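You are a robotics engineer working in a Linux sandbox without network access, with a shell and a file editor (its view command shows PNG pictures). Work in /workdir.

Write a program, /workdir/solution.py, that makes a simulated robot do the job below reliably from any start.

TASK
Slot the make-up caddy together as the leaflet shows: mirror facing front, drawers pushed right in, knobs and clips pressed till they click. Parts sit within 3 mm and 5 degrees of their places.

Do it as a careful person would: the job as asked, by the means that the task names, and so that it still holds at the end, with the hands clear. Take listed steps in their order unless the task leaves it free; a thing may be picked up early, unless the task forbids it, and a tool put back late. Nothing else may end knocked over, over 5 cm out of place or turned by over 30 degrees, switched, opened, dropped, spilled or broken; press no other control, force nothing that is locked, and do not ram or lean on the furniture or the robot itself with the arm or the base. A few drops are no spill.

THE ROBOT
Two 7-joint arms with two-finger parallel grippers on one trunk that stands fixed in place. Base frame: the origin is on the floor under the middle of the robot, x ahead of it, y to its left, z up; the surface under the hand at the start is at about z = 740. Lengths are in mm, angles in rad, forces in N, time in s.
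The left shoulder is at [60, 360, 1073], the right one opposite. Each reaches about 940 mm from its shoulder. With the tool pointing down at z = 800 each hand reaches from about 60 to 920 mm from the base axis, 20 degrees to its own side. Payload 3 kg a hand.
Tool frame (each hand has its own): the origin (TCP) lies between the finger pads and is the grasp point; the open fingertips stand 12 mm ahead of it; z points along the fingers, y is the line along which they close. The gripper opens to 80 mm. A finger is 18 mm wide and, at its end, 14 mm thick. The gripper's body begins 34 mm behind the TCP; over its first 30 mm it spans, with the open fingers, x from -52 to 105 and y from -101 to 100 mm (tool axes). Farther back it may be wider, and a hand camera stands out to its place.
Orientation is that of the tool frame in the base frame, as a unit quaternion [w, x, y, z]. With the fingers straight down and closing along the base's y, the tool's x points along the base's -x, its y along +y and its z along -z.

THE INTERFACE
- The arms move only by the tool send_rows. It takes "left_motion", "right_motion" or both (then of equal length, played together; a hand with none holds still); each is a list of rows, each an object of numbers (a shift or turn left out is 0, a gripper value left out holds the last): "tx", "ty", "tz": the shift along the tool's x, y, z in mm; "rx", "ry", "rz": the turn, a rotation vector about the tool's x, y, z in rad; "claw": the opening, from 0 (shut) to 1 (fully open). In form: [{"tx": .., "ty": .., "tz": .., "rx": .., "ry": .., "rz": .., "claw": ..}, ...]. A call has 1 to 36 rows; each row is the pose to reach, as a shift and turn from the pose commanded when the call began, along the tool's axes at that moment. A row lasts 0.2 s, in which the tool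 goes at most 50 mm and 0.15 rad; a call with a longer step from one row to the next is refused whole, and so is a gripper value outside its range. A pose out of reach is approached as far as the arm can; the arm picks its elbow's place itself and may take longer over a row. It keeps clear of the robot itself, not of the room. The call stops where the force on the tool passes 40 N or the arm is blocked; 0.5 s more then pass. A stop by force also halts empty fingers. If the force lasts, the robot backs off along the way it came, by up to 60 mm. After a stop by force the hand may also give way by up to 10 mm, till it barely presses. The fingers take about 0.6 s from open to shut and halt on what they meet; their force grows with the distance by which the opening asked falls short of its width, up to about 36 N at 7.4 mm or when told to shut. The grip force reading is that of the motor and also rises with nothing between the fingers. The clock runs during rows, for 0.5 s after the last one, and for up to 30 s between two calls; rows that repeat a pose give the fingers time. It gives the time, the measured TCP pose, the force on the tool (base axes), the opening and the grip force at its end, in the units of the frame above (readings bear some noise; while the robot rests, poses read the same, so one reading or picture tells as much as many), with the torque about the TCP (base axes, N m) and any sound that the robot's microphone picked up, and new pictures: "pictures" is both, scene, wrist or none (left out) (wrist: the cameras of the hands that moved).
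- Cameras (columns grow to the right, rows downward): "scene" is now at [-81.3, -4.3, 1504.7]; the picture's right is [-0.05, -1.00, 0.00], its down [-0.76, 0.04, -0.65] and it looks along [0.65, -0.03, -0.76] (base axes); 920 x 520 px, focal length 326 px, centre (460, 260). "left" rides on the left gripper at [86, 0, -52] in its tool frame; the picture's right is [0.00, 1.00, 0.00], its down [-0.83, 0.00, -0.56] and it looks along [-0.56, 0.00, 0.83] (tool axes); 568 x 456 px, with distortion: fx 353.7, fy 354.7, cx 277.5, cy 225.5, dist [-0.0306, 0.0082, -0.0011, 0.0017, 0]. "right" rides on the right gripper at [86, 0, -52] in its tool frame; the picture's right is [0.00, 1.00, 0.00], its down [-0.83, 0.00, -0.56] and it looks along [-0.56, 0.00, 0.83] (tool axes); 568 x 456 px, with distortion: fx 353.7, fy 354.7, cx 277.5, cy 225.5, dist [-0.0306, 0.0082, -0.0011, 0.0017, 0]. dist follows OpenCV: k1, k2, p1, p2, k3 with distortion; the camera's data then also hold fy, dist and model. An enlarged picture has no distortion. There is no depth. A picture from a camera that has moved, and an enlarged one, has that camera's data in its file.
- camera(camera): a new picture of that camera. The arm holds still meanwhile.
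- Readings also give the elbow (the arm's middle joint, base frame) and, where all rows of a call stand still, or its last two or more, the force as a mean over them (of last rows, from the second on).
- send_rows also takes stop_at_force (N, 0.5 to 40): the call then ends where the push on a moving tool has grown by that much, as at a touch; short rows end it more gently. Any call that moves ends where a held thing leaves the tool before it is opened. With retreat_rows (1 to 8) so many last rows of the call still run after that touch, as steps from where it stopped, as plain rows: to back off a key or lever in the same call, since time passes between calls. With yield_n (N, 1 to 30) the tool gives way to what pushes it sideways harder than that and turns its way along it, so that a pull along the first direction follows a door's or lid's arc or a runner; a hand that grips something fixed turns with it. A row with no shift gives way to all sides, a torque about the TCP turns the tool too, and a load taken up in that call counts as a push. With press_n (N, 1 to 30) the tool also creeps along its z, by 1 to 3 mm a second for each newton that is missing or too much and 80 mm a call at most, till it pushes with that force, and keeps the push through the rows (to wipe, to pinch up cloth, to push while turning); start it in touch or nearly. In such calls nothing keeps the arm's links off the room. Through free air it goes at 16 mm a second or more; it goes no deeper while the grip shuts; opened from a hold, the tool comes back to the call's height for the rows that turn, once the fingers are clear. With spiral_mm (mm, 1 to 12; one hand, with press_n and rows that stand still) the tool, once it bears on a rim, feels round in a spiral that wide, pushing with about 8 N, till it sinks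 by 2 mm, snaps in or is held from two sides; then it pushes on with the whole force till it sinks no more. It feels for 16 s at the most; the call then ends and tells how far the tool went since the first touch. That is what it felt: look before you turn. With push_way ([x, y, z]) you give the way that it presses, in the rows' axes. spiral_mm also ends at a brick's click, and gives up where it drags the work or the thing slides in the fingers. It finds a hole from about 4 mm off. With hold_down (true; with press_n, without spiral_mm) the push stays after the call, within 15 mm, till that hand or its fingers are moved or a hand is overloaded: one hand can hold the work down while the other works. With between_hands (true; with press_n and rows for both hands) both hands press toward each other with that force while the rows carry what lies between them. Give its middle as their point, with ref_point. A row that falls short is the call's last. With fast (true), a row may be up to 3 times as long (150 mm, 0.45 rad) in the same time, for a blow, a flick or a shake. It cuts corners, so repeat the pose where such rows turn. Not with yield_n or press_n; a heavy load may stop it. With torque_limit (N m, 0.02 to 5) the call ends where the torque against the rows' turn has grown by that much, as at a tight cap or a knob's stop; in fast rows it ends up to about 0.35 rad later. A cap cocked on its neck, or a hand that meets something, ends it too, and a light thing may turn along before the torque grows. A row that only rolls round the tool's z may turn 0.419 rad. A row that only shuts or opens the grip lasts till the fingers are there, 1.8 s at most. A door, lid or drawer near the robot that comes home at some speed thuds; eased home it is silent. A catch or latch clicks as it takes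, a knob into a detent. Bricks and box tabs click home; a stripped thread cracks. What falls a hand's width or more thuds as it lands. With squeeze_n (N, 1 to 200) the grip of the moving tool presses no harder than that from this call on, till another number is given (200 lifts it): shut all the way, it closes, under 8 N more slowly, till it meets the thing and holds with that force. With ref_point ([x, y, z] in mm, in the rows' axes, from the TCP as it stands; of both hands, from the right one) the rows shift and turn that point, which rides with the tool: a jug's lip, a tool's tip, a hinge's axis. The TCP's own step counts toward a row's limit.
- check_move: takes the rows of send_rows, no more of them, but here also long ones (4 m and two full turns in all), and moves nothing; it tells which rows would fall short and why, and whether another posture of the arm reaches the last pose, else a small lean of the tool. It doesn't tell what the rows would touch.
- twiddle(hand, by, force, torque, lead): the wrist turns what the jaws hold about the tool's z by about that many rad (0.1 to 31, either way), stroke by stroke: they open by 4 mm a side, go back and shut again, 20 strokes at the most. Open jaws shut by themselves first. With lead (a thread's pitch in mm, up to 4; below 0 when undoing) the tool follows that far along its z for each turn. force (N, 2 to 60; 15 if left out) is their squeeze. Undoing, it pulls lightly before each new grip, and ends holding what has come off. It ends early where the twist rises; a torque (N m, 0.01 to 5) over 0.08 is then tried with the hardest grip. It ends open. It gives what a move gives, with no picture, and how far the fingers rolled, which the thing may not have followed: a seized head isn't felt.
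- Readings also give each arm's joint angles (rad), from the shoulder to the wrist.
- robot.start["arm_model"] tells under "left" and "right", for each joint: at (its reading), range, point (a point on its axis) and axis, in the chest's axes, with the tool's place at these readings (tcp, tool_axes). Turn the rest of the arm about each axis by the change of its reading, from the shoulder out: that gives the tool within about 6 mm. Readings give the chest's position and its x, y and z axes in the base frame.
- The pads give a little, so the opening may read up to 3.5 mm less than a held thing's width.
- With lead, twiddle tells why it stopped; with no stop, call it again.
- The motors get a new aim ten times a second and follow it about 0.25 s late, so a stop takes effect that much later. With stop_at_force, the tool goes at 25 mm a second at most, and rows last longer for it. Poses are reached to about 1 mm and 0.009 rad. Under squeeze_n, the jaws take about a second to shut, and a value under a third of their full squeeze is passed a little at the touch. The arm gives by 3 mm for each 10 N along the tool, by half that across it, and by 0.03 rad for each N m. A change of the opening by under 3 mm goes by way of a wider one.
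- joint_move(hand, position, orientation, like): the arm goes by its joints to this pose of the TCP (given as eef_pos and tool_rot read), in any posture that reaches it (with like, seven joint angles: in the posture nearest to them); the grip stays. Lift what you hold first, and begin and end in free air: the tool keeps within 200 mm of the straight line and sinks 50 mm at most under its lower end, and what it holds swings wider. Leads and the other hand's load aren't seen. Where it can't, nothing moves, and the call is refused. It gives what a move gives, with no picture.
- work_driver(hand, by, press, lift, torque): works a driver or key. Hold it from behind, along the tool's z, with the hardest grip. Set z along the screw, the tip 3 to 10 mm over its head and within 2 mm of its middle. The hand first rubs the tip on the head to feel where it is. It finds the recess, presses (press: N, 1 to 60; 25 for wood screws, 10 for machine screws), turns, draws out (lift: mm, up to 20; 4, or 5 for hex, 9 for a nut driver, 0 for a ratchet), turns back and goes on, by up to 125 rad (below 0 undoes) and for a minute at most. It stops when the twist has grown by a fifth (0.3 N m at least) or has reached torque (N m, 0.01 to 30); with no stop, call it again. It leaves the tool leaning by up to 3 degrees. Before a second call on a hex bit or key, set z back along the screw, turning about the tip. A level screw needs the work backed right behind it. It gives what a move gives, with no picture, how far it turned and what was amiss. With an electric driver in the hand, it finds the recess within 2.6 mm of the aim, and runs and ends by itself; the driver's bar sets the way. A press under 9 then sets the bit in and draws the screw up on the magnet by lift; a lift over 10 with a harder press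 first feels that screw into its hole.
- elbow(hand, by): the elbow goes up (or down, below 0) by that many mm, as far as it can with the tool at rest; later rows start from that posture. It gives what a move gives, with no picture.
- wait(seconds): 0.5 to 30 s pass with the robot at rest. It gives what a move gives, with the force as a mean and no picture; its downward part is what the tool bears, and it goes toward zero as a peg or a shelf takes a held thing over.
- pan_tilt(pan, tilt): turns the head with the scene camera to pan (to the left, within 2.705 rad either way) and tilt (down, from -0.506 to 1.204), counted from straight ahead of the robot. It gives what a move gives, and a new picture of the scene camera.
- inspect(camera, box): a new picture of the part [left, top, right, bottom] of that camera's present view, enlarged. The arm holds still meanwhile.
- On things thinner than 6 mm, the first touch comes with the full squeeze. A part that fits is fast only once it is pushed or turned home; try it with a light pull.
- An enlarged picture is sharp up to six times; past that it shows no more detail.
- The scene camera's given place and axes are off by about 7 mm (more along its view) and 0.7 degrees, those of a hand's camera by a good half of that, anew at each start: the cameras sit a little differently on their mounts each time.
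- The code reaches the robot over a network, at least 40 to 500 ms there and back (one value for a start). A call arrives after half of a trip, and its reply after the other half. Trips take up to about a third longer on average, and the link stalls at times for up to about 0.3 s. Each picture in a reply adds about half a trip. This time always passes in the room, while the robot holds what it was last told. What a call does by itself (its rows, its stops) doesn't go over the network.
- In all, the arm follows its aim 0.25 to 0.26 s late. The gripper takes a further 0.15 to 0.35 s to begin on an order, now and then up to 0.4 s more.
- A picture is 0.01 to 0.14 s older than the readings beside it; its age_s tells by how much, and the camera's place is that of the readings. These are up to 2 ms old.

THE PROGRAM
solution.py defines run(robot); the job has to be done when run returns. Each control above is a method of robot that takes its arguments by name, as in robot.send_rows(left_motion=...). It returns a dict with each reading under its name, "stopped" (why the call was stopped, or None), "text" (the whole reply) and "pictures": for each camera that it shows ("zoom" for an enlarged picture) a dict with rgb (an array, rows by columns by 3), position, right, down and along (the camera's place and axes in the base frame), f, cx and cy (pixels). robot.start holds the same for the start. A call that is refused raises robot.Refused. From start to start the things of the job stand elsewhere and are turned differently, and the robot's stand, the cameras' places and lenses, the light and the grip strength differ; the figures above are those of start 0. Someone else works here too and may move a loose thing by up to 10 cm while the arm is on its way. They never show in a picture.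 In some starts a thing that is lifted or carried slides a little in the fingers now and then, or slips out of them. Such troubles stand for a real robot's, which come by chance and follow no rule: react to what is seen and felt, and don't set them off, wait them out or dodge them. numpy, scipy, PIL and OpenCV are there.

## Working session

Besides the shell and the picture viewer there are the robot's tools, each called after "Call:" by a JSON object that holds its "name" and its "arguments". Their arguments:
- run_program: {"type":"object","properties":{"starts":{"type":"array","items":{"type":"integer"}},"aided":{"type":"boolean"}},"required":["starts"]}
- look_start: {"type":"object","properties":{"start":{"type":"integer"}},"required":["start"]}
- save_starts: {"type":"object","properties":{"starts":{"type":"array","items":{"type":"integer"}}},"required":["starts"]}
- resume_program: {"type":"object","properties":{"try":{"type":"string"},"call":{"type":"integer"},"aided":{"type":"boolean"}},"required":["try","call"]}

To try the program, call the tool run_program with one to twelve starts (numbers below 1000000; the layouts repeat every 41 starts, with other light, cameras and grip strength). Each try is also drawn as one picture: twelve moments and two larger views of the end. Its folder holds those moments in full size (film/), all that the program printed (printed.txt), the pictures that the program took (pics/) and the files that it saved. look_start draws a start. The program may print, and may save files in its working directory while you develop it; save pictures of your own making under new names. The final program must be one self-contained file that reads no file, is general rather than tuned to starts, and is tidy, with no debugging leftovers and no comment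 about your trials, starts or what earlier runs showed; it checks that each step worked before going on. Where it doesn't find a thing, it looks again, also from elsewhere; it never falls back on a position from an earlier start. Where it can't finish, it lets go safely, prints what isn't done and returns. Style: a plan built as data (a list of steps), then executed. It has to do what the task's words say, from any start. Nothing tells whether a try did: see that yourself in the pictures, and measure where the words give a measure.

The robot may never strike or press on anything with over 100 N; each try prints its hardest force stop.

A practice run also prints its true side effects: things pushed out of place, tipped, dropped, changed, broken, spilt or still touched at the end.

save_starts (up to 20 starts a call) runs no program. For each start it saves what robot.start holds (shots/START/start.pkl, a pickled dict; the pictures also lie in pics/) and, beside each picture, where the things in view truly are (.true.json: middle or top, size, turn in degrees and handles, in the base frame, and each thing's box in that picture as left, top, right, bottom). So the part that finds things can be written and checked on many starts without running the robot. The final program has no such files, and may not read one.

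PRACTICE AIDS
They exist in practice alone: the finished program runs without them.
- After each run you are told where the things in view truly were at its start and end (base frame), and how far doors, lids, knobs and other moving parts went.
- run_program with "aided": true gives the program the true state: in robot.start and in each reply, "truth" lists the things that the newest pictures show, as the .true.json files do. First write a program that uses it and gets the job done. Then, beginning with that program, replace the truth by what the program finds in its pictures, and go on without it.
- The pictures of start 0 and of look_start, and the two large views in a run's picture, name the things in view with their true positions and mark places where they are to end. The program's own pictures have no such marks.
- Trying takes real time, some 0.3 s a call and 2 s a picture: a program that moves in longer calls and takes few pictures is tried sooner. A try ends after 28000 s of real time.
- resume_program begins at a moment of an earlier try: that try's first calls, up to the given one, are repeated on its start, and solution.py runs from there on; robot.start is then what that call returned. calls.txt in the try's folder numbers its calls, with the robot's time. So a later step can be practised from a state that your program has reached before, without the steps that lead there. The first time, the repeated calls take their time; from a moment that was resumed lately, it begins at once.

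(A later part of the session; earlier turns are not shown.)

```bash
cd /workdir; cat src/10_frames.py src/20_shapes.py
```

```text
"""Slots the make-up caddy together with two arms.

Every part has a small solid model. The models are fitted to the edges in the
camera pictures, and the same models tell which grasps, views and paths are free.
Lengths are in mm, forces in N, and angles in degrees unless they are joint angles.
The caddy's frame has x to the right as seen from its front, y to its rear and
z = 0 on top of its base.
"""
import copy
import itertools
from contextlib import contextmanager
from dataclasses import dataclass, replace
from functools import lru_cache

import cv2
import numpy as np
from scipy.optimize import least_squares
from scipy.spatial.transform import Rotation


class Trouble(Exception):
    """A step did not go as planned."""


class Refusal(Trouble):
    """The robot would not make a move."""


class NoWay(Trouble):
    """No free way to a place is known."""


class Missing(Trouble):
    """A thing is nowhere to be seen."""


# ---------------------------------------------------------------------- frames

def frame(x=0., y=0., z=0., rx=0., ry=0., rz=0.):
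    """A 4x4 pose, turned about the fixed x, y and z axes in that order."""
    pose = np.eye(4)
    pose[:3, :3] = Rotation.from_euler('xyz', [rx, ry, rz], degrees=True).as_matrix()
    pose[:3, 3] = x, y, z
    return pose


def unit(v):
    v = np.asarray(v, float)
    return v / np.maximum(np.linalg.norm(v, axis=-1, keepdims=True), 1e-12)


def aim(origin, z_axis, y_axis):
    """The pose at origin with the given z axis, and its y axis nearest to the given one."""
    z = unit(z_axis)
    x = unit(np.cross(y_axis, z))
    pose = np.eye(4)
    pose[:3] = np.column_stack([x, np.cross(z, x), z, origin])
    return pose


def inv(pose):
    return np.linalg.inv(pose)


def place(pose, points):
    """Points of a frame (or of each of several frames) in the frame's parent."""
    return np.asarray(points, float) @ np.swapaxes(pose[..., :3, :3], -1, -2) + (
        pose[:3, 3] if pose.ndim == 2 else pose[..., None, :3, 3])


def twist(step):
    """The pose (or poses) for a shift and a rotation vector in degrees."""
    step = np.asarray(step, float)
    pose = np.broadcast_to(np.eye(4), step.shape[:-1] + (4, 4)).copy()
    pose[..., :3, :3] = Rotation.from_rotvec(step[..., 3:], degrees=True).as_matrix()
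    pose[..., :3, 3] = step[..., :3]
    return pose


def untwist(pose):
    turn = Rotation.from_matrix(pose[..., :3, :3]).as_rotvec(degrees=True)
    return np.concatenate([pose[..., :3, 3], turn], axis=-1)


def gap(a, b):
    """Distance and angle between two poses."""
    step = untwist(inv(a) @ b)
    return np.linalg.norm(step[:3]), np.linalg.norm(step[3:])


def between(a, b, mm, degrees=10.):
    """Poses on the straight way from a (left out) to b, in steps of at most that size."""
    length, angle = gap(a, b)
    count = int(max(1, np.ceil(length / mm), np.ceil(angle / degrees)))
    return a @ twist(np.arange(1, count + 1)[:, None] / count * untwist(inv(a) @ b))


def shifted(pose, by):
    """The pose moved along its parent's axes."""
    return frame(*by) @ pose


def raised(pose, by):
    return shifted(pose, (0, 0, by))


def heading(pose):
    return np.degrees(np.arctan2(pose[1, 0], pose[0, 0]))


def levelled(pose, z):
    return frame(*pose[:2, 3], z, rz=heading(pose))


def backed(tool, by):
    """The tool's pose drawn back along its fingers."""
    return tool @ frame(z=-by)


def padded(points, margin):
    return np.vstack([points + margin * step for step in np.r_[np.eye(3), -np.eye(3)]])


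# ---------------------------------------------------------------------- solids

def rectangle(x0, x1, y0, y1, cut=0.):
    """The corners of a rectangle, anticlockwise; cut takes that much off each corner."""
    if not cut:
        return [(x0, y0), (x1, y0), (x1, y1), (x0, y1)]
    return [(x0, y0 + cut), (x0 + cut, y0), (x1 - cut, y0), (x1, y0 + cut),
            (x1, y1 - cut), (x1 - cut, y1), (x0 + cut, y1), (x0, y1 - cut)]


def rounded(x0, x1, y0, y1, radius):
    corners = [(x1 - radius, y1 - radius), (x0 + radius, y1 - radius),
               (x0 + radius, y0 + radius), (x1 - radius, y0 + radius)]
    return [(x + radius * np.cos(a), y + radius * np.sin(a)) for k, (x, y) in enumerate(corners)
            for a in np.radians(90 * k + np.linspace(0, 90, 5))]


def spaced(a, b, step):
    """Points spread evenly between a and b, half a step off both."""
    count = max(1, int(round(np.linalg.norm(np.subtract(b, a)) / step)))
    return np.add(a, (np.arange(count)[:, None] + .5) / count * np.subtract(b, a))


def thinned(items, most):
    return items[np.linspace(0, len(items) - 1, min(most, len(items))).astype(int)]


class Outline:
    """A polygon (anticlockwise) with holes, and a map of the distance to it."""
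    CELL = .25

    def __init__(self, outer, holes=()):
        self.loops = [np.array(outer, float)] + [np.array(hole, float)[::-1] for hole in holes]
        self.low, self.high = self.loops[0].min(0), self.loops[0].max(0)
        self.map = None
        self.plain = not holes and len(outer) == 4 and all(
            (np.isin(corner, [self.low, self.high])).all() for corner in self.loops[0])
        if not self.plain:
            columns, rows = np.ceil((self.high - self.low + 20) / self.CELL).astype(int)
            inside = np.zeros((rows, columns), np.uint8)
            cv2.fillPoly(inside, [np.int32((loop - self.low + 10) / self.CELL * 16) for loop in self.loops],
                         1, shift=4)
            within = cv2.distanceTransform(inside, cv2.DIST_L2, 5)
            without = cv2.distanceTransform(1 - inside, cv2.DIST_L2, 5)
            self.map = (without - within + inside) * self.CELL

    def distance(self, xy):
        if self.plain:
            return box_distance(np.maximum(self.low - xy, xy - self.high))
        near = np.clip(xy, self.low - 9, self.high + 9)
        cell = ((near - self.low + 10) / self.CELL + .5).astype(int)
        value, beyond = self.map[cell[..., 1], cell[..., 0]], np.linalg.norm(xy - near, axis=-1)
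        return np.where(beyond > 0, np.sqrt(value ** 2 + beyond ** 2 + 18 * beyond), value)

    def sides(self):
        """Each side's two ends, its outward normal and that of the side before it."""
        for loop in self.loops:
            ends = np.roll(loop, -1, 0)
            normals = unit((ends - loop)[:, ::-1] * [1, -1])
            yield from zip(loop, ends, normals, np.roll(normals, 1, 0))


def box_distance(excess):
    """Signed distance to a box, from how far a point lies outside it along each axis."""
    return np.linalg.norm(np.maximum(excess, 0), axis=-1) + np.minimum(excess.max(-1), 0)


def edge(a, b, one, other, hollow=False):
    """Samples of an edge: place, direction, the two faces' normals, is it sharp, is it hollow."""
    rest = np.r_[unit(np.subtract(b, a)), one, other, np.dot(one, other) < .8 or one is other, hollow]
    return [np.r_[point, rest] for point in spaced(a, b, 2.5)]


class Prism:
    """An outline drawn out along the z axis of the given pose."""

    def __init__(self, outer, z0, z1, holes=(), pose=np.eye(4)):
        self.outline, self.z0, self.z1 = Outline(outer, holes), z0, z1
        self.pose, self.back = pose, inv(pose)
        self.low, self.high = np.r_[self.outline.low, z0], np.r_[self.outline.high, z1]

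    def distance(self, local):
        along = np.maximum(self.z0 - local[..., 2], local[..., 2] - self.z1)
        return box_distance(np.stack([self.outline.distance(local[..., :2]), along], -1))

    def edges(self):
        rows = []
        for a, b, normal, before in self.outline.sides():
            for z, face in ((self.z0, (0, 0, -1)), (self.z1, (0, 0, 1))):
                rows += edge((*a, z), (*b, z), (*normal, 0), face)
            hollow = before[0] * normal[1] < before[1] * normal[0]
            rows += edge((*a, self.z0), (*a, self.z1), (*normal, 0), (*before, 0), hollow)
        return rows

    def skin(self, step):
        rim = np.vstack([np.vstack([a, spaced(a, b, step)]) for a, b, _, _ in self.outline.sides()])
        grid = np.stack(np.meshgrid(*[spaced([a], [b], step)[:, 0] for a, b in
                                      zip(self.outline.low, self.outline.high)]), -1).reshape(-1, 2)
        grid = grid[self.outline.distance(grid) < 0]
        levels = np.linspace(self.z0, self.z1, int(np.ceil((self.z1 - self.z0) / step)) + 1)
        layers = [(rim, z) for z in levels] + [(grid, self.z0), (grid, self.z1)]
        return np.vstack([np.c_[xy, np.full(len(xy), z)] for xy, z in layers])


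class Turned:
    """A profile of (radius, z), from the bottom up, spun about the z axis."""
    pose = back = np.eye(4)

    def __init__(self, profile):
        self.profile = np.array(profile, float)
        self.outline = Outline(np.vstack([self.profile, self.profile[::-1] * [-1, 1]]))
        (radius, z1), z0 = self.outline.high, self.outline.low[1]
        self.low, self.high = np.array([-radius, -radius, z0]), np.array([radius, radius, z1])

    def distance(self, local):
        return self.outline.distance(np.stack([np.hypot(local[..., 0], local[..., 1]), local[..., 2]], -1))

    def edges(self):
        def spun(rz, angle):
            return np.array([rz[0] * np.cos(angle), rz[0] * np.sin(angle), rz[1]])
        rows, half = [], np.pi / 20
        for a, b, normal, before in list(self.outline.sides())[:len(self.profile)]:
            hollow = before[0] * normal[1] < before[1] * normal[0]
            for angle in np.arange(20) * 2 * half:
                rows += edge(spun(a / [np.cos(half), 1], angle - half), spun(a / [np.cos(half), 1], angle + half),
                             spun(normal, angle), spun(before, angle), hollow)
                if b[0] > 0 and abs(normal[0]) > .3:
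                    rows += edge(spun(a, angle), spun(b, angle), spun(normal, angle - half), spun(normal, angle + half))
        return rows

    def skin(self, step):
        rz = np.vstack([self.profile] + [spaced(a, b, step) for a, b in zip(self.profile, self.profile[1:])])
        return np.vstack([np.c_[rz[:, :1] * [np.cos(a), np.sin(a)], rz[:, 1]] for a in np.arange(12) * np.pi / 6])


class Balls:
    pose = back = np.eye(4)

    def __init__(self, centres, radii):
        self.centres, self.radii = centres, radii
        self.low, self.high = (centres - radii[:, None]).min(0), (centres + radii[:, None]).max(0)

    def distance(self, local):
        return (np.linalg.norm(local[..., None, :] - self.centres, axis=-1) - self.radii).min(-1)


UPRIGHT = frame(rx=90)      # lays an outline into the x-z plane; its z is then the part's -y


def block(x0, x1, y0, y1, z0, z1):
    return Prism(rectangle(x0, x1, y0, y1), z0, z1)


def board(outline, thickness=5.):
    return Prism(outline, -thickness / 2, thickness / 2, pose=UPRIGHT)


def marking(loop, z, pose=np.eye(4)):
    """The edges (anticlockwise) of something drawn on, or cut into, a face that looks along the pose's z."""
    face = pose[:3, 2]
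    corners = place(pose, [(*xy, z) for xy in loop])
    return np.array([row for a, b in zip(corners, np.roll(corners, -1, 0)) for row in edge(a, b, face, face)])


class Shape:
    """The solids that make up one rigid thing. rests are the poses in which it lies over a spot on the table.
    flip is the axis about which half a turn changes nothing but the place of its mark, if it has one."""

    def __init__(self, colour, solids, rests=(), mark=None, flip=None, step=4.):
        self.colour, self.solids, self.rests, self.mark = colour, solids, rests, mark
        corners = np.vstack([place(s.pose, list(itertools.product(*zip(s.low, s.high)))) for s in solids])
        self.low, self.high = corners.min(0), corners.max(0)
        self.middle, self.size = (self.low + self.high) / 2, np.linalg.norm(self.high - self.low)
        self.flip = frame(*self.middle, **{'r' + flip: 180}) @ frame(*-self.middle) if flip else np.eye(4)
        self.edges, self.skin = np.zeros((0, 14)), None
        if step:
            self.skin = np.vstack([place(s.pose, s.skin(step)) for s in solids])
        if colour:
            tables = [] if mark is None else [mark]
            for solid in solids:
                table = np.array(solid.edges())
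                table[:, :12] = (table[:, :12].reshape(-1, 4, 3) @ solid.pose[:3, :3].T).reshape(-1, 12)
                table[:, :3] += solid.pose[:3, 3]
                tables.append(table)
            self.edges = np.vstack(tables)

    def standing(self, attitude):
        """The pose, turned as that one is, in which the shape stands on the level z = 0 over the origin."""
        turned = frame(*-place(attitude, self.middle)) @ attitude
        return raised(turned, -place(turned, self.skin)[:, 2].min())

    def nearness(self, points, within):
        """The distance from each point to the shape, capped at within."""
        result = np.full(len(points), float(within))
        near = np.flatnonzero(((points > self.low - within) & (points < self.high + within)).all(1))
        for solid in self.solids if len(near) else ():
            result[near] = np.minimum(result[near], solid.distance(place(solid.back, points[near])))
        return result

    def screening(self, points, eye):
        """How far before each point an eye at that place meets the shape; 0 where it sees the point."""
        result = np.zeros(len(points))
        for solid in self.solids:
            start = place(solid.back, points)
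            way = unit(place(solid.back, eye) - start) + 1e-9
            a, b = (solid.low - start) / way, (solid.high - start) / way
            enter = np.maximum(np.minimum(a, b).max(1), 0)
            leave = np.minimum(np.maximum(a, b).min(1), np.linalg.norm(place(solid.back, eye) - start, axis=1))
            cross = np.flatnonzero(leave > enter + .3)
            if len(cross):
                along = enter[cross, None] + (leave - enter)[cross, None] * np.linspace(.02, .98, 24)
                depth = solid.distance(start[cross, None] + along[..., None] * way[cross, None])
                result[cross] = np.maximum(result[cross], (along * (depth < -.2)).max(1))
        return result


class Body:
    """A shape somewhere in the room, by itself or riding on a parent."""

    def __init__(self, name, shape, pose=None, parent=None):
        self.name, self.shape, self.parent, self.local = name, shape, parent, pose
        self.last_seen = None

    @property
    def pose(self):
        return self.local if self.parent is None else self.parent.pose @ self.local

    @pose.setter
    def pose(self, pose):
        self.local = pose if self.parent is None else inv(self.parent.pose) @ pose

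    @property
    def known(self):
        return self.local is not None and getattr(self.parent, 'known', True)

    @property
    def middle(self):
        return place(self.pose, self.shape.middle)

    @property
    def points(self):
        return place(self.pose, thinned(self.shape.skin, 400))

    def ride_on(self, parent):
        pose, self.parent = self.pose, parent
        self.pose = pose

    def lose(self):
        if self.known:
            self.last_seen = self.pose
        self.parent = self.local = None


def room_for(points, poses, obstacles, within):
    """How near the points, carried to each of the poses, come to the obstacles, up to within."""
    reach = np.linalg.norm(points, axis=1).max() + within
    result = np.full(len(poses), float(within))
    for body in obstacles:
        local = inv(body.pose) @ poses
        near = np.flatnonzero(body.shape.nearness(local[:, :3, 3], reach) < reach)
        if len(near):
            found = body.shape.nearness(place(local[near], points).reshape(-1, 3), within)
            result[near] = np.minimum(result[near], found.reshape(len(near), -1).min(1))
    return result


# ---------------------------------------------------------------------- the kit

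def tab(x0, x1):
    return [(x0, 0), (x0, -5), (x0 + 1.5, -7.5), (x1 - 1.5, -7.5), (x1, -5), (x1, 0)]


def notch(x, mouth, end, half=2.9):
    """A notch with a flared mouth, as met on the way anticlockwise round a board."""
    s = 1 if end < mouth else -1
    side = [(half + 2, mouth), (half, mouth - 4 * s), (half, end)]
    return [(x + s * dx, z) for dx, z in side] + [(x - s * dx, z) for dx, z in side[::-1]]


FLAT = [frame(z=2.5, rx=90), frame(z=2.5, rx=-90)]      # how a board lies


def post_wall(rail_side):
    outline = [(-58, 0), *tab(-36, 24), (58, 0), (58, 87), (56, 89), *notch(47, 89, 42), (33.6, 89),
               (29.8, 125), (29.8, 159), (28.3, 160.5), *notch(20, 160.5, 138), (11.3, 160.5), (9.8, 159),
               (9.8, 125), (6, 89), (-24, 89), (-24, 93.5), (-25.5, 95.8), (-42.5, 95.8), (-44, 93.5),
               (-44, 89), (-56, 89), (-58, 87)]
    rail = block(-50, 42, *sorted([2.5 * rail_side, 7.5 * rail_side]), 38.8, 43.8)
    return Shape('white', [board(outline), rail], FLAT)


def pocket_board(top_line, notch_top):
    return Shape('pink', [board([(-36, 0), *tab(-26, 14), *notch(26, 0, notch_top), (36, 0), *top_line])], FLAT)


def arch(half, shoulder, top):
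    return [(half * np.cos(a), shoulder + (top - shoulder) * np.sin(a)) for a in np.linspace(0, np.pi, 17)]


ARROW = [(10, -15), (-10, -15), (-10, -33), (-25, -33), (0, -55), (25, -33), (10, -33)]
BASE = Shape('white', [block(-126, 126, -64, 64, -12, 0)], [frame(z=12)], marking(ARROW, 0), 'z')
RIGHT_POST_WALL, LEFT_POST_WALL = post_wall(1), post_wall(-1)
SIDE_WALL = Shape('white', [board([
    (-58, 0), *tab(-36, 24), (58, 0), (58, 80), (55, 84), *notch(47, 84, 41.5), (35, 84), (25, 80.5),
    (4.9, 67), *notch(0, 66, 31.5)[1:-1], (-4.9, 64), (-20, 58),
    (-41.1, 48), *notch(-46, 46, 21.5)[1:-1], (-50.9, 45), (-55, 45), (-58, 42)])], FLAT)
BACK_BOARD = Shape('pink', [board([
    (-123.5, 0), *[p for x in (-113.5, -48.5, 48.5, 113.5) for p in notch(x, 0, 42.5)],
    (123.5, 0), (123.5, 81), (120.5, 84), (-120.5, 84), (-123.5, 81)])], FLAT)
DIVIDER = pocket_board([(36, 61), (33, 64), (-36, 64)], 32.4)
POCKET_FRONT = pocket_board([(36, 41), (33, 44), (9.5, 44), (1, 37), (-13.5, 37), (-21.5, 44), (-36, 44)], 22.4)
SHELF = Shape('pink', [Prism(rectangle(-45.5, 45.5, -47.5, 47.5), 0, 5,
                             [rounded(8, 33, -22, 22, 3), rounded(-33, -8, -22, 22, 3)])],
              [frame(z=16), frame()], flip='y')
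WINDOW_BOARD = Shape('white', [Prism(
    [(-60, -50.75), (60, -50.75), (60, 11), (45.5, 11), (45.5, 50.75), (-45.5, 50.75), (-45.5, 11), (-60, 11)], 0, 5,
    [rounded(-27, 27, -29, 31, 3), rectangle(45.7, 51.3, -37.3, -16.7), rectangle(-51.3, -45.7, -37.3, -16.7)])],
    [frame(z=16), frame()], flip='y')
DRAWER = Shape('purple', [Prism(rectangle(-45, 45, -50, 50), 0, 37, [rectangle(-41.5, 41.5, -45, 46.5)]),
                          block(-41.5, 41.5, -45, 46.5, 0, 3)],
               [frame(), frame(z=37, rx=180), frame(z=45, ry=90), frame(z=50, rx=90)], marking(rectangle(-3, 3, 15.5, 21.5), 50, UPRIGHT), 'z')
MIRROR = Shape('purple', [board([
    (-42.3, 7), (-35.3, 0), (35.3, 0), (42.3, 7), (42.3, 26), (56, 26), (56, 38), (42.3, 38),
    *arch(42.3, 46, 74), (-42.3, 38), (-56, 38), (-56, 26), (-42.3, 26)])],
    FLAT, marking([(-36, 16.5), (36, 16.5), *arch(36, 45, 67)], 3, UPRIGHT), 'z')
KNOB_ON_ITS_SIDE = frame(z=6.5, ry=88)
KNOB = Shape('brass', [Turned([(1.3, -6), (2.2, -4.5), (2.2, 0), (6, 0), (6, 1), (3, 1.2), (3, 6.5), (7, 9),
                               (7, 14.5), (5.5, 16)])], [frame(z=22), frame(z=16, rx=180), KNOB_ON_ITS_SIDE], step=2)
CLIP = Shape('brass', [block(-12.5, 12.5, -5, 5, 0, 12.5)], [frame(), frame(z=5, rx=90)],
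             marking(rectangle(-10.3, 10.3, -2.8, 2.8), 0, frame(rx=180)), 'x', step=2)
CUP_MOUTH = rounded(-21.7, 21.7, -16.7, 16.7, 4)
CUP = Shape('teal', [Prism(rounded(-24, 24, -19, 19, 6), 0, 100)],
            [frame(), frame(z=19, rx=90), frame(z=24, ry=90)], marking(CUP_MOUTH, 100), 'x')
CUP_BERTH = Shape(None, [block(-36, 36, -31, 31, 0, 112)], step=0)      # the cup tips easily


def rack(length, width):
    return Shape('brown', [block(-length / 2, length / 2, -width / 2, width / 2, 0, 22)], step=8)


STAND = Shape('brown', [block(-54, 54, -123, 123, 0, 3)], step=8)

# The racks are screwed down together. Their frame lies on the table under the back board,
# with x away from the robot. Each rack is listed with the parts that stand in it.
RACKS = [
    ('wall rack', rack(134, 160), frame(-215, 250), [
        ('right post wall', RIGHT_POST_WALL, frame(0, -63, 13.5)), ('left post wall', LEFT_POST_WALL, frame(0, -21, 13.5)),
        ('right side wall', SIDE_WALL, frame(0, 21, 13.5)), ('left side wall', SIDE_WALL, frame(0, 63, 13.5))]),
    ('pocket rack', rack(126, 194), frame(-47, 267), [
        ('right pocket front', POCKET_FRONT, frame(-45, -48, 13.5, rz=-90)),
        ('left pocket front', POCKET_FRONT, frame(-45, 48, 13.5, rz=90)),
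        ('right divider', DIVIDER, frame(0, -48, 13.5, rz=-90)), ('left divider', DIVIDER, frame(0, 48, 13.5, rz=90)),
        ('mirror', MIRROR, frame(44, 0, 6, rz=-90))]),
    ('back rack', rack(80, 270), frame(-22, 0), [('back board', BACK_BOARD, frame(22, 0, 6, rz=-90))]),
    ('stand', STAND, frame(-67, -284), [])]

# What the hands keep away from, in the racks' frame.
SURROUNDINGS = [
    ('table', block(-580, 400, -490, 1500, -60, 0)),
    ('room wall', block(-900, 600, -700, -490, -700, 1200)),
    ('leaflet', Prism([(24, 0), (400, 0), (400, 260), (173, 260)], -1200, 260, pose=UPRIGHT)),
    ('other things', block(-330, 400, 545, 1500, 0, 90))]
WORK_AREA = (-575, 20), (-485, 520)
```

```bash
cd /workdir; cat src/30_vision.py
```

```text
# ---------------------------------------------------------------------- seeing

# log(red / green) and log(blue / green) of each material
TINTS = {'white': (.04, .03), 'table': (.13, -.32), 'pink': (.40, .06), 'purple': (.16, .34),
         'teal': (-.55, -.10), 'brown': (.40, -.52), 'brass': (.22, -.75)}
DIRECTIONS = 8
MARK_CONTRAST = .25
VIEW_PLAY = (.25, .25, .25, .04, .04, .04)


class View:
    """An undistorted picture with its camera's pose (x right, y down, z ahead)."""

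    def __init__(self, picture, pose, screens=(), cast=(0, 0)):
        self.pose, self.screens = pose, screens
        self.focal, self.centre = picture['f'], np.array([picture['cx'], picture['cy']])
        self.rgb = picture['rgb']
        self.image = cv2.GaussianBlur(self.rgb.astype(np.float32), (0, 0), .9)
        self.size = np.array(self.image.shape[1::-1])
        logs = np.log(self.image + 2)
        self.tint = logs[..., [0, 2]] - logs[..., [1]] - np.float32(cast)
        self.material = np.argmin([((self.tint - np.float32(t)) ** 2).sum(-1) for t in TINTS.values()], 0)
        self.edge_maps = {}

    def project(self, points):
        """Pixels and depths of points in the room."""
        local = place(inv(self.pose), points)
        depth = np.maximum(local[..., 2], 1.)
        return local[..., :2] / depth[..., None] * self.focal + self.centre, depth

    def holds(self, pixels, border=4):
        return ((pixels >= border) & (pixels < self.size - border)).all(-1)

    def look_up(self, image, pixels, *layer):
        cell = np.clip(pixels + .5, 0, self.size - 1).astype(int)
        return image[(*layer, cell[..., 1], cell[..., 0])]

    def on_level(self, pixels, z):
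        """Where the rays through the pixels meet the level z."""
        flat = (np.asarray(pixels, float) - self.centre) / self.focal
        rays = np.concatenate([flat, np.ones_like(flat[..., :1])], -1) @ self.pose[:3, :3].T
        return self.pose[:3, 3] + rays * (z - self.pose[2, 3]) / np.minimum(rays[..., 2:], -1e-3)

    def mask(self, colour):
        glint = (self.image[..., :2].min(-1) > 235) & (colour == 'brass')
        return (self.material == list(TINTS).index(colour)) & (self.image.max(-1) > 22) | glint

    def edge_map(self, colour):
        """For each direction, how many pixels it is to the next such edge beside that colour."""
        if colour not in self.edge_maps:
            logs = np.log(self.image + 25)
            dx, dy = (np.int16(cv2.Sobel(logs, cv2.CV_32F, *d) * 250) for d in ((1, 0), (0, 1)))
            edges = (cv2.Canny(dx, dy, 22, 45, L2gradient=True) > 0) & (
                cv2.dilate(np.uint8(self.mask(colour)), np.ones((7, 7))) > 0)
            dx, dy = np.float32(dx), np.float32(dy)
            across = np.arctan2(2 * (dx * dy).sum(-1), (dx * dx - dy * dy).sum(-1)) / (2 * np.pi) * DIRECTIONS
            off = [abs((across - k + DIRECTIONS / 2) % DIRECTIONS - DIRECTIONS / 2) for k in range(DIRECTIONS)]
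            self.edge_maps[colour] = np.stack([
                cv2.distanceTransform(np.uint8(~(edges & (o < 1))), cv2.DIST_L2, 3) for o in off])
        return self.edge_maps[colour]

    def across(self, points, directions):
        """Pixels, depths, and the normals in the picture, of edge samples."""
        pixels, depth = self.project(points)
        along = unit(self.project(points + directions * .1)[0] - pixels)
        return pixels, depth, along[:, ::-1] * [-1, 1]

    def nearest_edge(self, pixels, normals, reach):
        """How far along its normal each pixel's likeliest edge is, and how clear it is (0 to 1)."""
        steps = np.arange(-np.ceil(reach) - 1.5, np.ceil(reach) + 1.6, .5)
        profile = 0
        for aside in (-1.5, 0, 1.5):
            at = np.float32((pixels + aside * normals[:, ::-1] * [1, -1])[:, None] + steps[:, None] * normals[:, None])
            profile = profile + cv2.remap(self.image, at, None, cv2.INTER_CUBIC, borderMode=cv2.BORDER_REPLICATE) / 3
        slope = np.linalg.norm(profile[:, 2:] - profile[:, :-2], axis=2)
        slope /= .02 * profile.mean((1, 2))[:, None] + 1.2
        before, here, after, steps = slope[:, :-2], slope[:, 1:-1], slope[:, 2:], steps[2:-2]
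        clear = here ** 2 / (here ** 2 + 1) * ((here >= before) & (here >= after) & (here > .5))
        best = (np.arange(len(pixels)), (clear * here ** .25 * np.exp(-(steps / reach) ** 2)).argmax(1))
        bend = np.minimum(before[best] - 2 * here[best] + after[best], -1e-6)
        return steps[best[1]] + .25 * np.clip((before[best] - after[best]) / bend, -2, 2), clear[best]

    def unhidden(self, points, scene):
        seen = self.holds(self.project(points)[0])
        return seen & ~hidden_from(self.pose[:3, 3], points, [*scene, *self.screens], seen)

    def edges_of(self, bodies, scene):
        """Places and directions of the bodies' edges that the picture should show."""
        found = []
        for body in bodies:
            table, pose = body.shape.edges, body.pose
            sight = unit(place(inv(pose), self.pose[:3, 3]) - table[:, :3])
            least, most = np.sort([(table[:, k:k + 3] * sight).sum(1) for k in (6, 9)], 0)
            shown = np.where(table[:, 12] > 0, most > .18, (most > 0) & (least <= 0))
            shown &= ((least > 0) | (table[:, 13] == 0)) & (abs((table[:, 3:6] * sight).sum(1)) < .95)
            found.append(np.c_[place(pose, table[shown, :3]), table[shown, 3:6] @ pose[:3, :3].T])
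        found = np.vstack(found)
        found = found[self.unhidden(found[:, :3], scene)]
        return found[:, :3], found[:, 3:]

    def skin_of(self, bodies, scene):
        """Points on the bodies that the picture should show, and the number of each one's material."""
        points = [body.points for body in bodies]
        kinds = np.repeat([list(TINTS).index(body.shape.colour) for body in bodies], [len(p) for p in points])
        seen = self.unhidden(np.vstack(points), scene)
        return np.vstack(points)[seen], kinds[seen]


def hidden_from(eye, points, bodies, asked=True):
    hidden = np.zeros(len(points), bool)
    for body in bodies:
        rest, back = np.flatnonzero(asked & ~hidden), inv(body.pose)
        if len(rest):
            hidden[rest] = body.shape.screening(place(back, points[rest]), place(back, eye)) > 0
    return hidden


class Guess:
    """Bodies that move as one with the first, and how far off (mm, degrees) they may be along an anchor's axes."""

    def __init__(self, bodies, spread, anchor=None):
        self.bodies, self.spread = bodies, np.array(spread, float)
        self.anchor = frame(*bodies[0].middle) if anchor is None else anchor
        self.first = [body.pose for body in bodies]
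        self.step, self.support, self.seen = np.zeros(6), 0., 0

    def motion(self, step):
        return self.anchor @ twist(step) @ inv(self.anchor)

    def settle_at(self, step):
        self.step = step
        for body, pose in zip(self.bodies, self.first):
            body.pose = self.motion(step) @ pose


def search(guess, views, scene, tries=600, rounds=6):
    """Moves a guess to where edges and colours match best within its spread, and returns that match."""
    clues = []
    for view in views:
        points, directions = (thinned(part, 220) for part in view.edges_of(guess.bodies, scene))
        if len(points) > 5:
            normals = view.across(points, directions)[2]
            kinds = np.round(np.arctan2(normals[:, 1], normals[:, 0]) / np.pi * DIRECTIONS).astype(int) % DIRECTIONS
            skin, materials = (thinned(part, 80) for part in view.skin_of(guess.bodies, scene))
            maps = [view.edge_map(colour) for colour in {body.shape.colour for body in guess.bodies}]
            clues.append((view, points, kinds, np.bincount(kinds)[kinds] ** -.5, np.min(maps, 0), skin, materials))
    if not clues:
        return 0.

    def match(steps, tolerance):
        motions, total = guess.motion(steps) @ inv(guess.motion(guess.step)), 0
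        for view, points, kinds, weights, edge_map, skin, materials in clues:
            pixels, depth = view.project(place(motions, points))
            off = view.look_up(edge_map, pixels, kinds) / np.maximum(tolerance * view.focal / depth, 1.2)
            total = total + np.where(view.holds(pixels), 1 / (1 + off ** 2), .3) @ weights / weights.sum()
            if len(skin):
                total += .4 * (view.look_up(view.material, view.project(place(motions, skin))[0]) == materials).mean(1)
        return total / len(clues) - .004 * ((steps / guess.spread) ** 2).sum(1)

    dice = np.random.default_rng(0)
    best, spread = guess.step[None], guess.spread
    tolerance = max(.35 * spread[:3].max(), .6)
    for _ in range(rounds):
        steps = np.vstack([best, best[dice.integers(len(best), size=tries)] + dice.normal(size=(tries, 6)) * spread])
        scores = match(steps, tolerance)
        best = steps[np.argsort(-scores)[:tries // 30]]
        spread, tolerance = spread * .55, max(tolerance * .6, .4)
    guess.settle_at(best[0])
    return scores.max()


def refine(guesses, views, scene):
    """Fits the guesses to the edges in all views at once; each view may be a little off as well."""
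    spreads = np.array([guess.spread for guess in guesses] + [VIEW_PLAY] * len(views))
    state = np.array([guess.step for guess in guesses] + [np.zeros(6)] * len(views))
    first = [view.pose for view in views]

    def pull(gradient, points, pose):
        turn = np.cross(points - pose[:3, 3], gradient) * np.radians(1)
        return np.c_[gradient @ pose[:3, :3], turn @ pose[:3, :3]]

    for reach in (4, 3, 2, 1.5):
        rows = []
        for (v, view), (g, guess) in itertools.product(enumerate(views), enumerate(guesses)):
            points, directions = view.edges_of(guess.bodies, scene)
            if not len(points):
                continue
            pixels, depth, normals = view.across(points, directions)
            offset, clear = view.nearest_edge(pixels, normals, reach)
            slant = ((pixels - view.centre) * normals).sum(1)
            gradient = np.c_[normals * view.focal, -slant] @ view.pose[:3, :3].T / depth[:, None]
            jacobian = np.zeros((len(points), *state.shape))
            jacobian[:, g] = pull(gradient, points, guess.anchor @ frame(*guess.step[:3]))
            jacobian[:, len(guesses) + v] = -pull(gradient, points, view.pose)
            noise = np.hypot(.4, .15 * view.focal / depth)
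            rows.append((jacobian.reshape(len(points), -1) / noise[:, None], offset / noise, clear,
                         np.full(len(points), g)))
        if not rows:
            break
        jacobian, offset, clear, owner = (np.concatenate(part) for part in zip(*rows))
        change, prior = np.zeros(state.size), spreads.ravel() ** -2.
        for slack in (reach, reach / 2, 1, 1):
            weight = .5 * clear / (1 + ((offset - jacobian @ change) / max(slack, 1)) ** 2)
            change = np.linalg.solve((jacobian.T * weight) @ jacobian + np.diag(prior),
                                     jacobian.T @ (weight * offset) - prior * state.ravel())
        state += change.reshape(state.shape)
        agrees = (clear > .3) & (abs(offset - jacobian @ change) < 2)
        for g, guess in enumerate(guesses):
            guess.settle_at(state[g])
            guess.seen = int((owner == g).sum())
            guess.support = agrees[owner == g].sum() / max(guess.seen, 8)
        for view, pose, step in zip(views, first, state[len(guesses):]):
            view.pose = pose @ twist(step)
    for view, pose in zip(views, first):
        view.pose = pose


def fit(guesses, views, scene):
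    for guess in guesses:
        search(guess, views, scene)
    refine(guesses, views, scene)
    return min(guess.support for guess in guesses)


def track(bodies, spread, widening, views, scene, anchor=None):
    """Fits bodies right where they should be, or farther off if they clearly suit the pictures better there."""
    fits = []
    for factor, bonus in ((None, .12), (1, .08), (widening, 0)):
        guess = Guess(bodies, spread * (1 if factor is None else np.array(factor)), anchor)
        (refine if factor is None else fit)([guess], views, scene)
        fits.append((guess.support + bonus, guess, guess.step))
        guess.settle_at(np.zeros(6))
        if guess.support > .78:
            break
    _, guess, step = max(fits, key=lambda result: result[0])
    guess.settle_at(step)
    return guess.support


def colour_match(view, bodies, poses):
    """How well the picture's colours suit the bodies, with the first of them at each of the poses."""
    points = thinned(place(inv(bodies[0].pose), np.vstack([body.points for body in bodies])), 240)
    kinds = thinned(np.concatenate([[list(TINTS).index(b.shape.colour)] * len(b.points) for b in bodies]), 240)
    scores = []
    for some in np.array_split(poses, len(poses) // 2000 + 1):
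        pixels = view.project(place(some, points))[0]
        scores.append(((view.look_up(view.material, pixels) == kinds) & view.holds(pixels, 0)).mean(1))
    return np.concatenate(scores)


def mark_contrast(view, body, scene):
    """How much the picture changes across the edges at which the body's mark should be; None if they don't show."""
    mark = body.shape.mark
    inward = np.cross(mark[:, 6:9], mark[:, 3:6])
    points = place(body.pose, mark[:, None, :3] + np.linspace(-1, 3, 9)[:, None] * inward[:, None])
    shown = view.unhidden(points[:, 0], scene)
    if shown.mean() < .6 or unit(view.pose[:3, 3] - points[0, 0]) @ body.pose[:3, :3] @ mark[0, 6:9] < .3:
        return None
    profiles = np.log(view.look_up(view.image, view.project(points[shown])[0]) + 10)
    return np.percentile(np.ptp(profiles, axis=1).max(1), 70)


def pixels_to(mask):
    return cv2.distanceTransform(np.uint8(~mask), cv2.DIST_L2, 3)


class Clue:
    """What a view tells of where a thing of some colour is, given the things that are known.
    Pixels of that colour which no known thing explains are called fresh."""

    def __init__(self, view, colour, known, level):
        self.view, self.level, eye = view, level, view.pose[:3, 3]
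        grid = np.stack(np.meshgrid(*[np.arange(1, size + 1, 3) for size in view.size]), -1)
        far = view.on_level(grid.reshape(-1, 2), level)
        before, alike = np.zeros(len(far)), np.zeros(len(far), np.uint8)
        for body in [*known, *view.screens]:
            found = body.shape.screening(place(inv(body.pose), far), place(inv(body.pose), eye))
            alike[found > before] = body.shape.colour in (colour, None)
            before = np.maximum(before, found)
        depth = view.project(far + unit(eye - far) * before[:, None])[1]
        self.depth, alike = (np.kron(image.reshape(grid.shape[:2]), np.ones((3, 3), np.uint8))[:view.size[1], :view.size[0]]
                             for image in (depth, alike))
        self.mask = cv2.morphologyEx(np.uint8(view.mask(colour)), cv2.MORPH_OPEN, np.ones((3, 3))) > 0
        self.fresh = self.mask & (pixels_to(alike > 0) > 2 + 1.5 * view.focal / self.depth)
        self.to_colour, self.to_fresh = pixels_to(self.mask), pixels_to(self.fresh)
        drawn = np.zeros(self.mask.shape, np.uint8)
        points, directions = view.edges_of(known, known)
        ends = view.project(points[:, None] + directions[:, None] * [[-1.3], [1.3]])[0]
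        cv2.polylines(drawn, np.int32(ends), False, 1)
        self.known_edge = pixels_to(drawn > 0) < 1.5 + .7 * view.focal / self.depth
        self.to_edge = view.edge_map(colour)

    def meet(self, points, tolerance):
        """The points' pixels, whether each is in sight, and the tolerance in pixels."""
        pixels, depth = self.view.project(points)
        shown = self.view.holds(pixels) & (depth < self.view.look_up(self.depth, pixels) + 4)
        return pixels, shown, np.maximum(tolerance * self.view.focal / depth, 1.2)

    def colour_score(self, points, tolerance):
        pixels, shown, slack = self.meet(points, tolerance)
        near, fresh = (1 / (1 + (self.view.look_up(image, pixels) / slack) ** 2) for image in (self.to_colour, self.to_fresh))
        return shown * (near + .7 * fresh - .7)

    def edge_score(self, points, ahead, tolerance):
        pixels, shown, slack = self.meet(points, tolerance)
        along = self.view.project(ahead)[0] - pixels
        kinds = np.round(np.arctan2(along[..., 0], -along[..., 1]) / np.pi * DIRECTIONS).astype(int) % DIRECTIONS
        near = 1 / (1 + (self.view.look_up(self.to_edge, pixels, kinds) / slack) ** 2)
        return shown * ~self.view.look_up(self.known_edge, pixels) * (near - .3)

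    def tally(self, body):
        """In mm2 or so: what should show of the body, how much of that has its colour,
        the fresh pixels round it, and how much of those it explains."""
        pixels, shown, slack = self.meet(body.points, .7)
        coloured = shown & (self.view.look_up(self.to_colour, pixels) < slack)
        around = self.view.project(padded(body.points, 3 + body.shape.size / 10))[0]
        hull = cv2.fillConvexPoly(np.zeros(self.mask.shape, np.uint8), cv2.convexHull(np.int32(around)), 1)
        fresh = np.argwhere(self.fresh & (hull > 0))[:, ::-1]
        if len(fresh) < 20:
            return shown.mean(), coloured.mean(), 0, 0
        explained = hidden_from(self.view.pose[:3, 3], self.view.on_level(thinned(fresh, 400), self.level - 9), [body])
        share = len(fresh) / hull.sum()
        return shown.mean(), coloured.mean(), share, share * explained.mean()


def seek(group, views, others, spot, radius, inside, hint=None):
    """Looks for the group's first body round a spot on the table, where inside allows. With one view it is taken
    to be at rest, with more it may be in any pose. Returns how sure the find is, and the body's pose."""
    body, before, level = group[0], group[0].local, spot[2]
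    shape, dice = body.shape, np.random.default_rng(len(others) + len(views))
    clues = [Clue(view, shape.colour, others, level) for view in views]
    centred = frame(*-shape.middle)
    skin = place(centred, thinned(shape.skin, 50))
    edges = thinned(shape.edges[(shape.edges[:, 12] > 0) & (shape.edges[:, 13] == 0)], 50)
    edges = place(centred, [edges[:, :3], edges[:, :3] + edges[:, 3:6] * .1])

    def score(poses, tolerance):
        points, (on_edges, ahead) = place(poses, skin), (place(poses, ends) for ends in edges)
        sunk = np.maximum(level - 1 - points[..., 2].min(1), 0)
        return sum(clue.colour_score(points, tolerance).mean(1) + clue.edge_score(on_edges, ahead, tolerance).mean(1)
                   - sunk / tolerance / 5 for clue in clues)

    # Each way of lying is a height and a tilt for the shape's middle, and says which of the six axes are free.
    lying, tumbled = np.array([1, 1, 0, 0, 0, 1]), np.ones(6)
    ways = [(frame(*place(rest, shape.middle) * [0, 0, 1]) @ twist(untwist(rest) * [0, 0, 0, 1, 1, 1]), lying)
            for rest in shape.rests]
    if len(views) > 1:
        ways += [(pose, tumbled) for pose, _ in ways] + [(np.eye(4), tumbled), (None, tumbled), (None, tumbled)]
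    tolerance, seeds = max(shape.size / 14, 2), []
    for pose, freedom in ways:
        spots = spot + dice.uniform((-radius, -radius, 0), (radius, radius, 1e-9), (100000, 3))
        spots[:, 2] += dice.choice([25, 100, 180], len(spots)) * dice.random(len(spots)) * freedom[2]
        spots = spots[inside(spots)] + (0 if pose is None else pose[:3, 3])
        rating = sum(clue.colour_score(spots, tolerance) for clue in clues) / len(clues)
        spots = spots[np.argsort(-12 * rating - dice.gumbel(size=len(spots)))[:1000]].repeat(4, 0)
        poses = twist(np.c_[spots, np.zeros((len(spots), 2)), dice.uniform(-180, 180, len(spots))])
        poses[:, :3, :3] = poses[:, :3, :3] @ (
            Rotation.random(len(spots), random_state=dice).as_matrix() if pose is None else pose[:3, :3])
        poses = poses[np.argsort(-score(poses, tolerance))[:40]]
        seeds += [(pose, freedom) for pose in poses]
    poses, freedom = map(np.array, zip(*seeds))
    for shrink in .72 ** np.arange(9):
        steps = dice.normal(size=(len(poses), 24, 6)) * freedom[:, None] * np.repeat([tolerance, 14], 3) * shrink
        steps *= np.linspace(0, 1.5, 24)[:, None]
        children = twist(steps.reshape(-1, 6)).reshape(-1, 24, 4, 4)
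        children[..., :3, :3] = children[..., :3, :3] @ poses[:, None, :3, :3]
        children[..., :3, 3] += poses[:, None, :3, 3]
        scores = score(children.reshape(-1, 4, 4), max(tolerance * shrink, tolerance / 5)).reshape(-1, 24)
        order = np.argsort(-scores.max(1))[:max(int(.8 * len(poses)), 40)]
        poses, freedom = children[order, scores.argmax(1)[order]], freedom[order]

    best, tried = (0., None), []
    hints = [] if hint is None else [(hint, tumbled)]
    for pose, free in [*hints, *zip(poses @ centred, freedom)]:
        if len(tried) == 10 or any(np.array_equal(free, kind) and np.all(np.less(gap(pose, other), (tolerance, 15)))
                                   for other, kind in tried):
            continue
        tried.append((pose, free))
        body.pose = pose
        guess = Guess(group, np.repeat([tolerance / 3, 2.5], 3) * np.maximum(free, .02 if len(views) > 1 else .15))
        search(guess, views, others + group, tries=240, rounds=4)
        refine([guess], views, others + group)
        shown, coloured, fresh, explained = np.sum([clue.tally(body) for clue in clues], 0)
        sunk = max(-room_for(shape.skin, body.pose[None], others, 1)[0], level - body.points[:, 2].min())
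        quality = (guess.support * min(coloured / max(shown, .3) + .1, 1) * min((explained + .03) / (fresh + .03) + .1, 1)
                   - .02 * free[2] - .03 * max(sunk - 1.5, 0) * free[2])
        best = max(best, (quality, body.pose), key=lambda result: result[0])
    body.local = before
    return best
```

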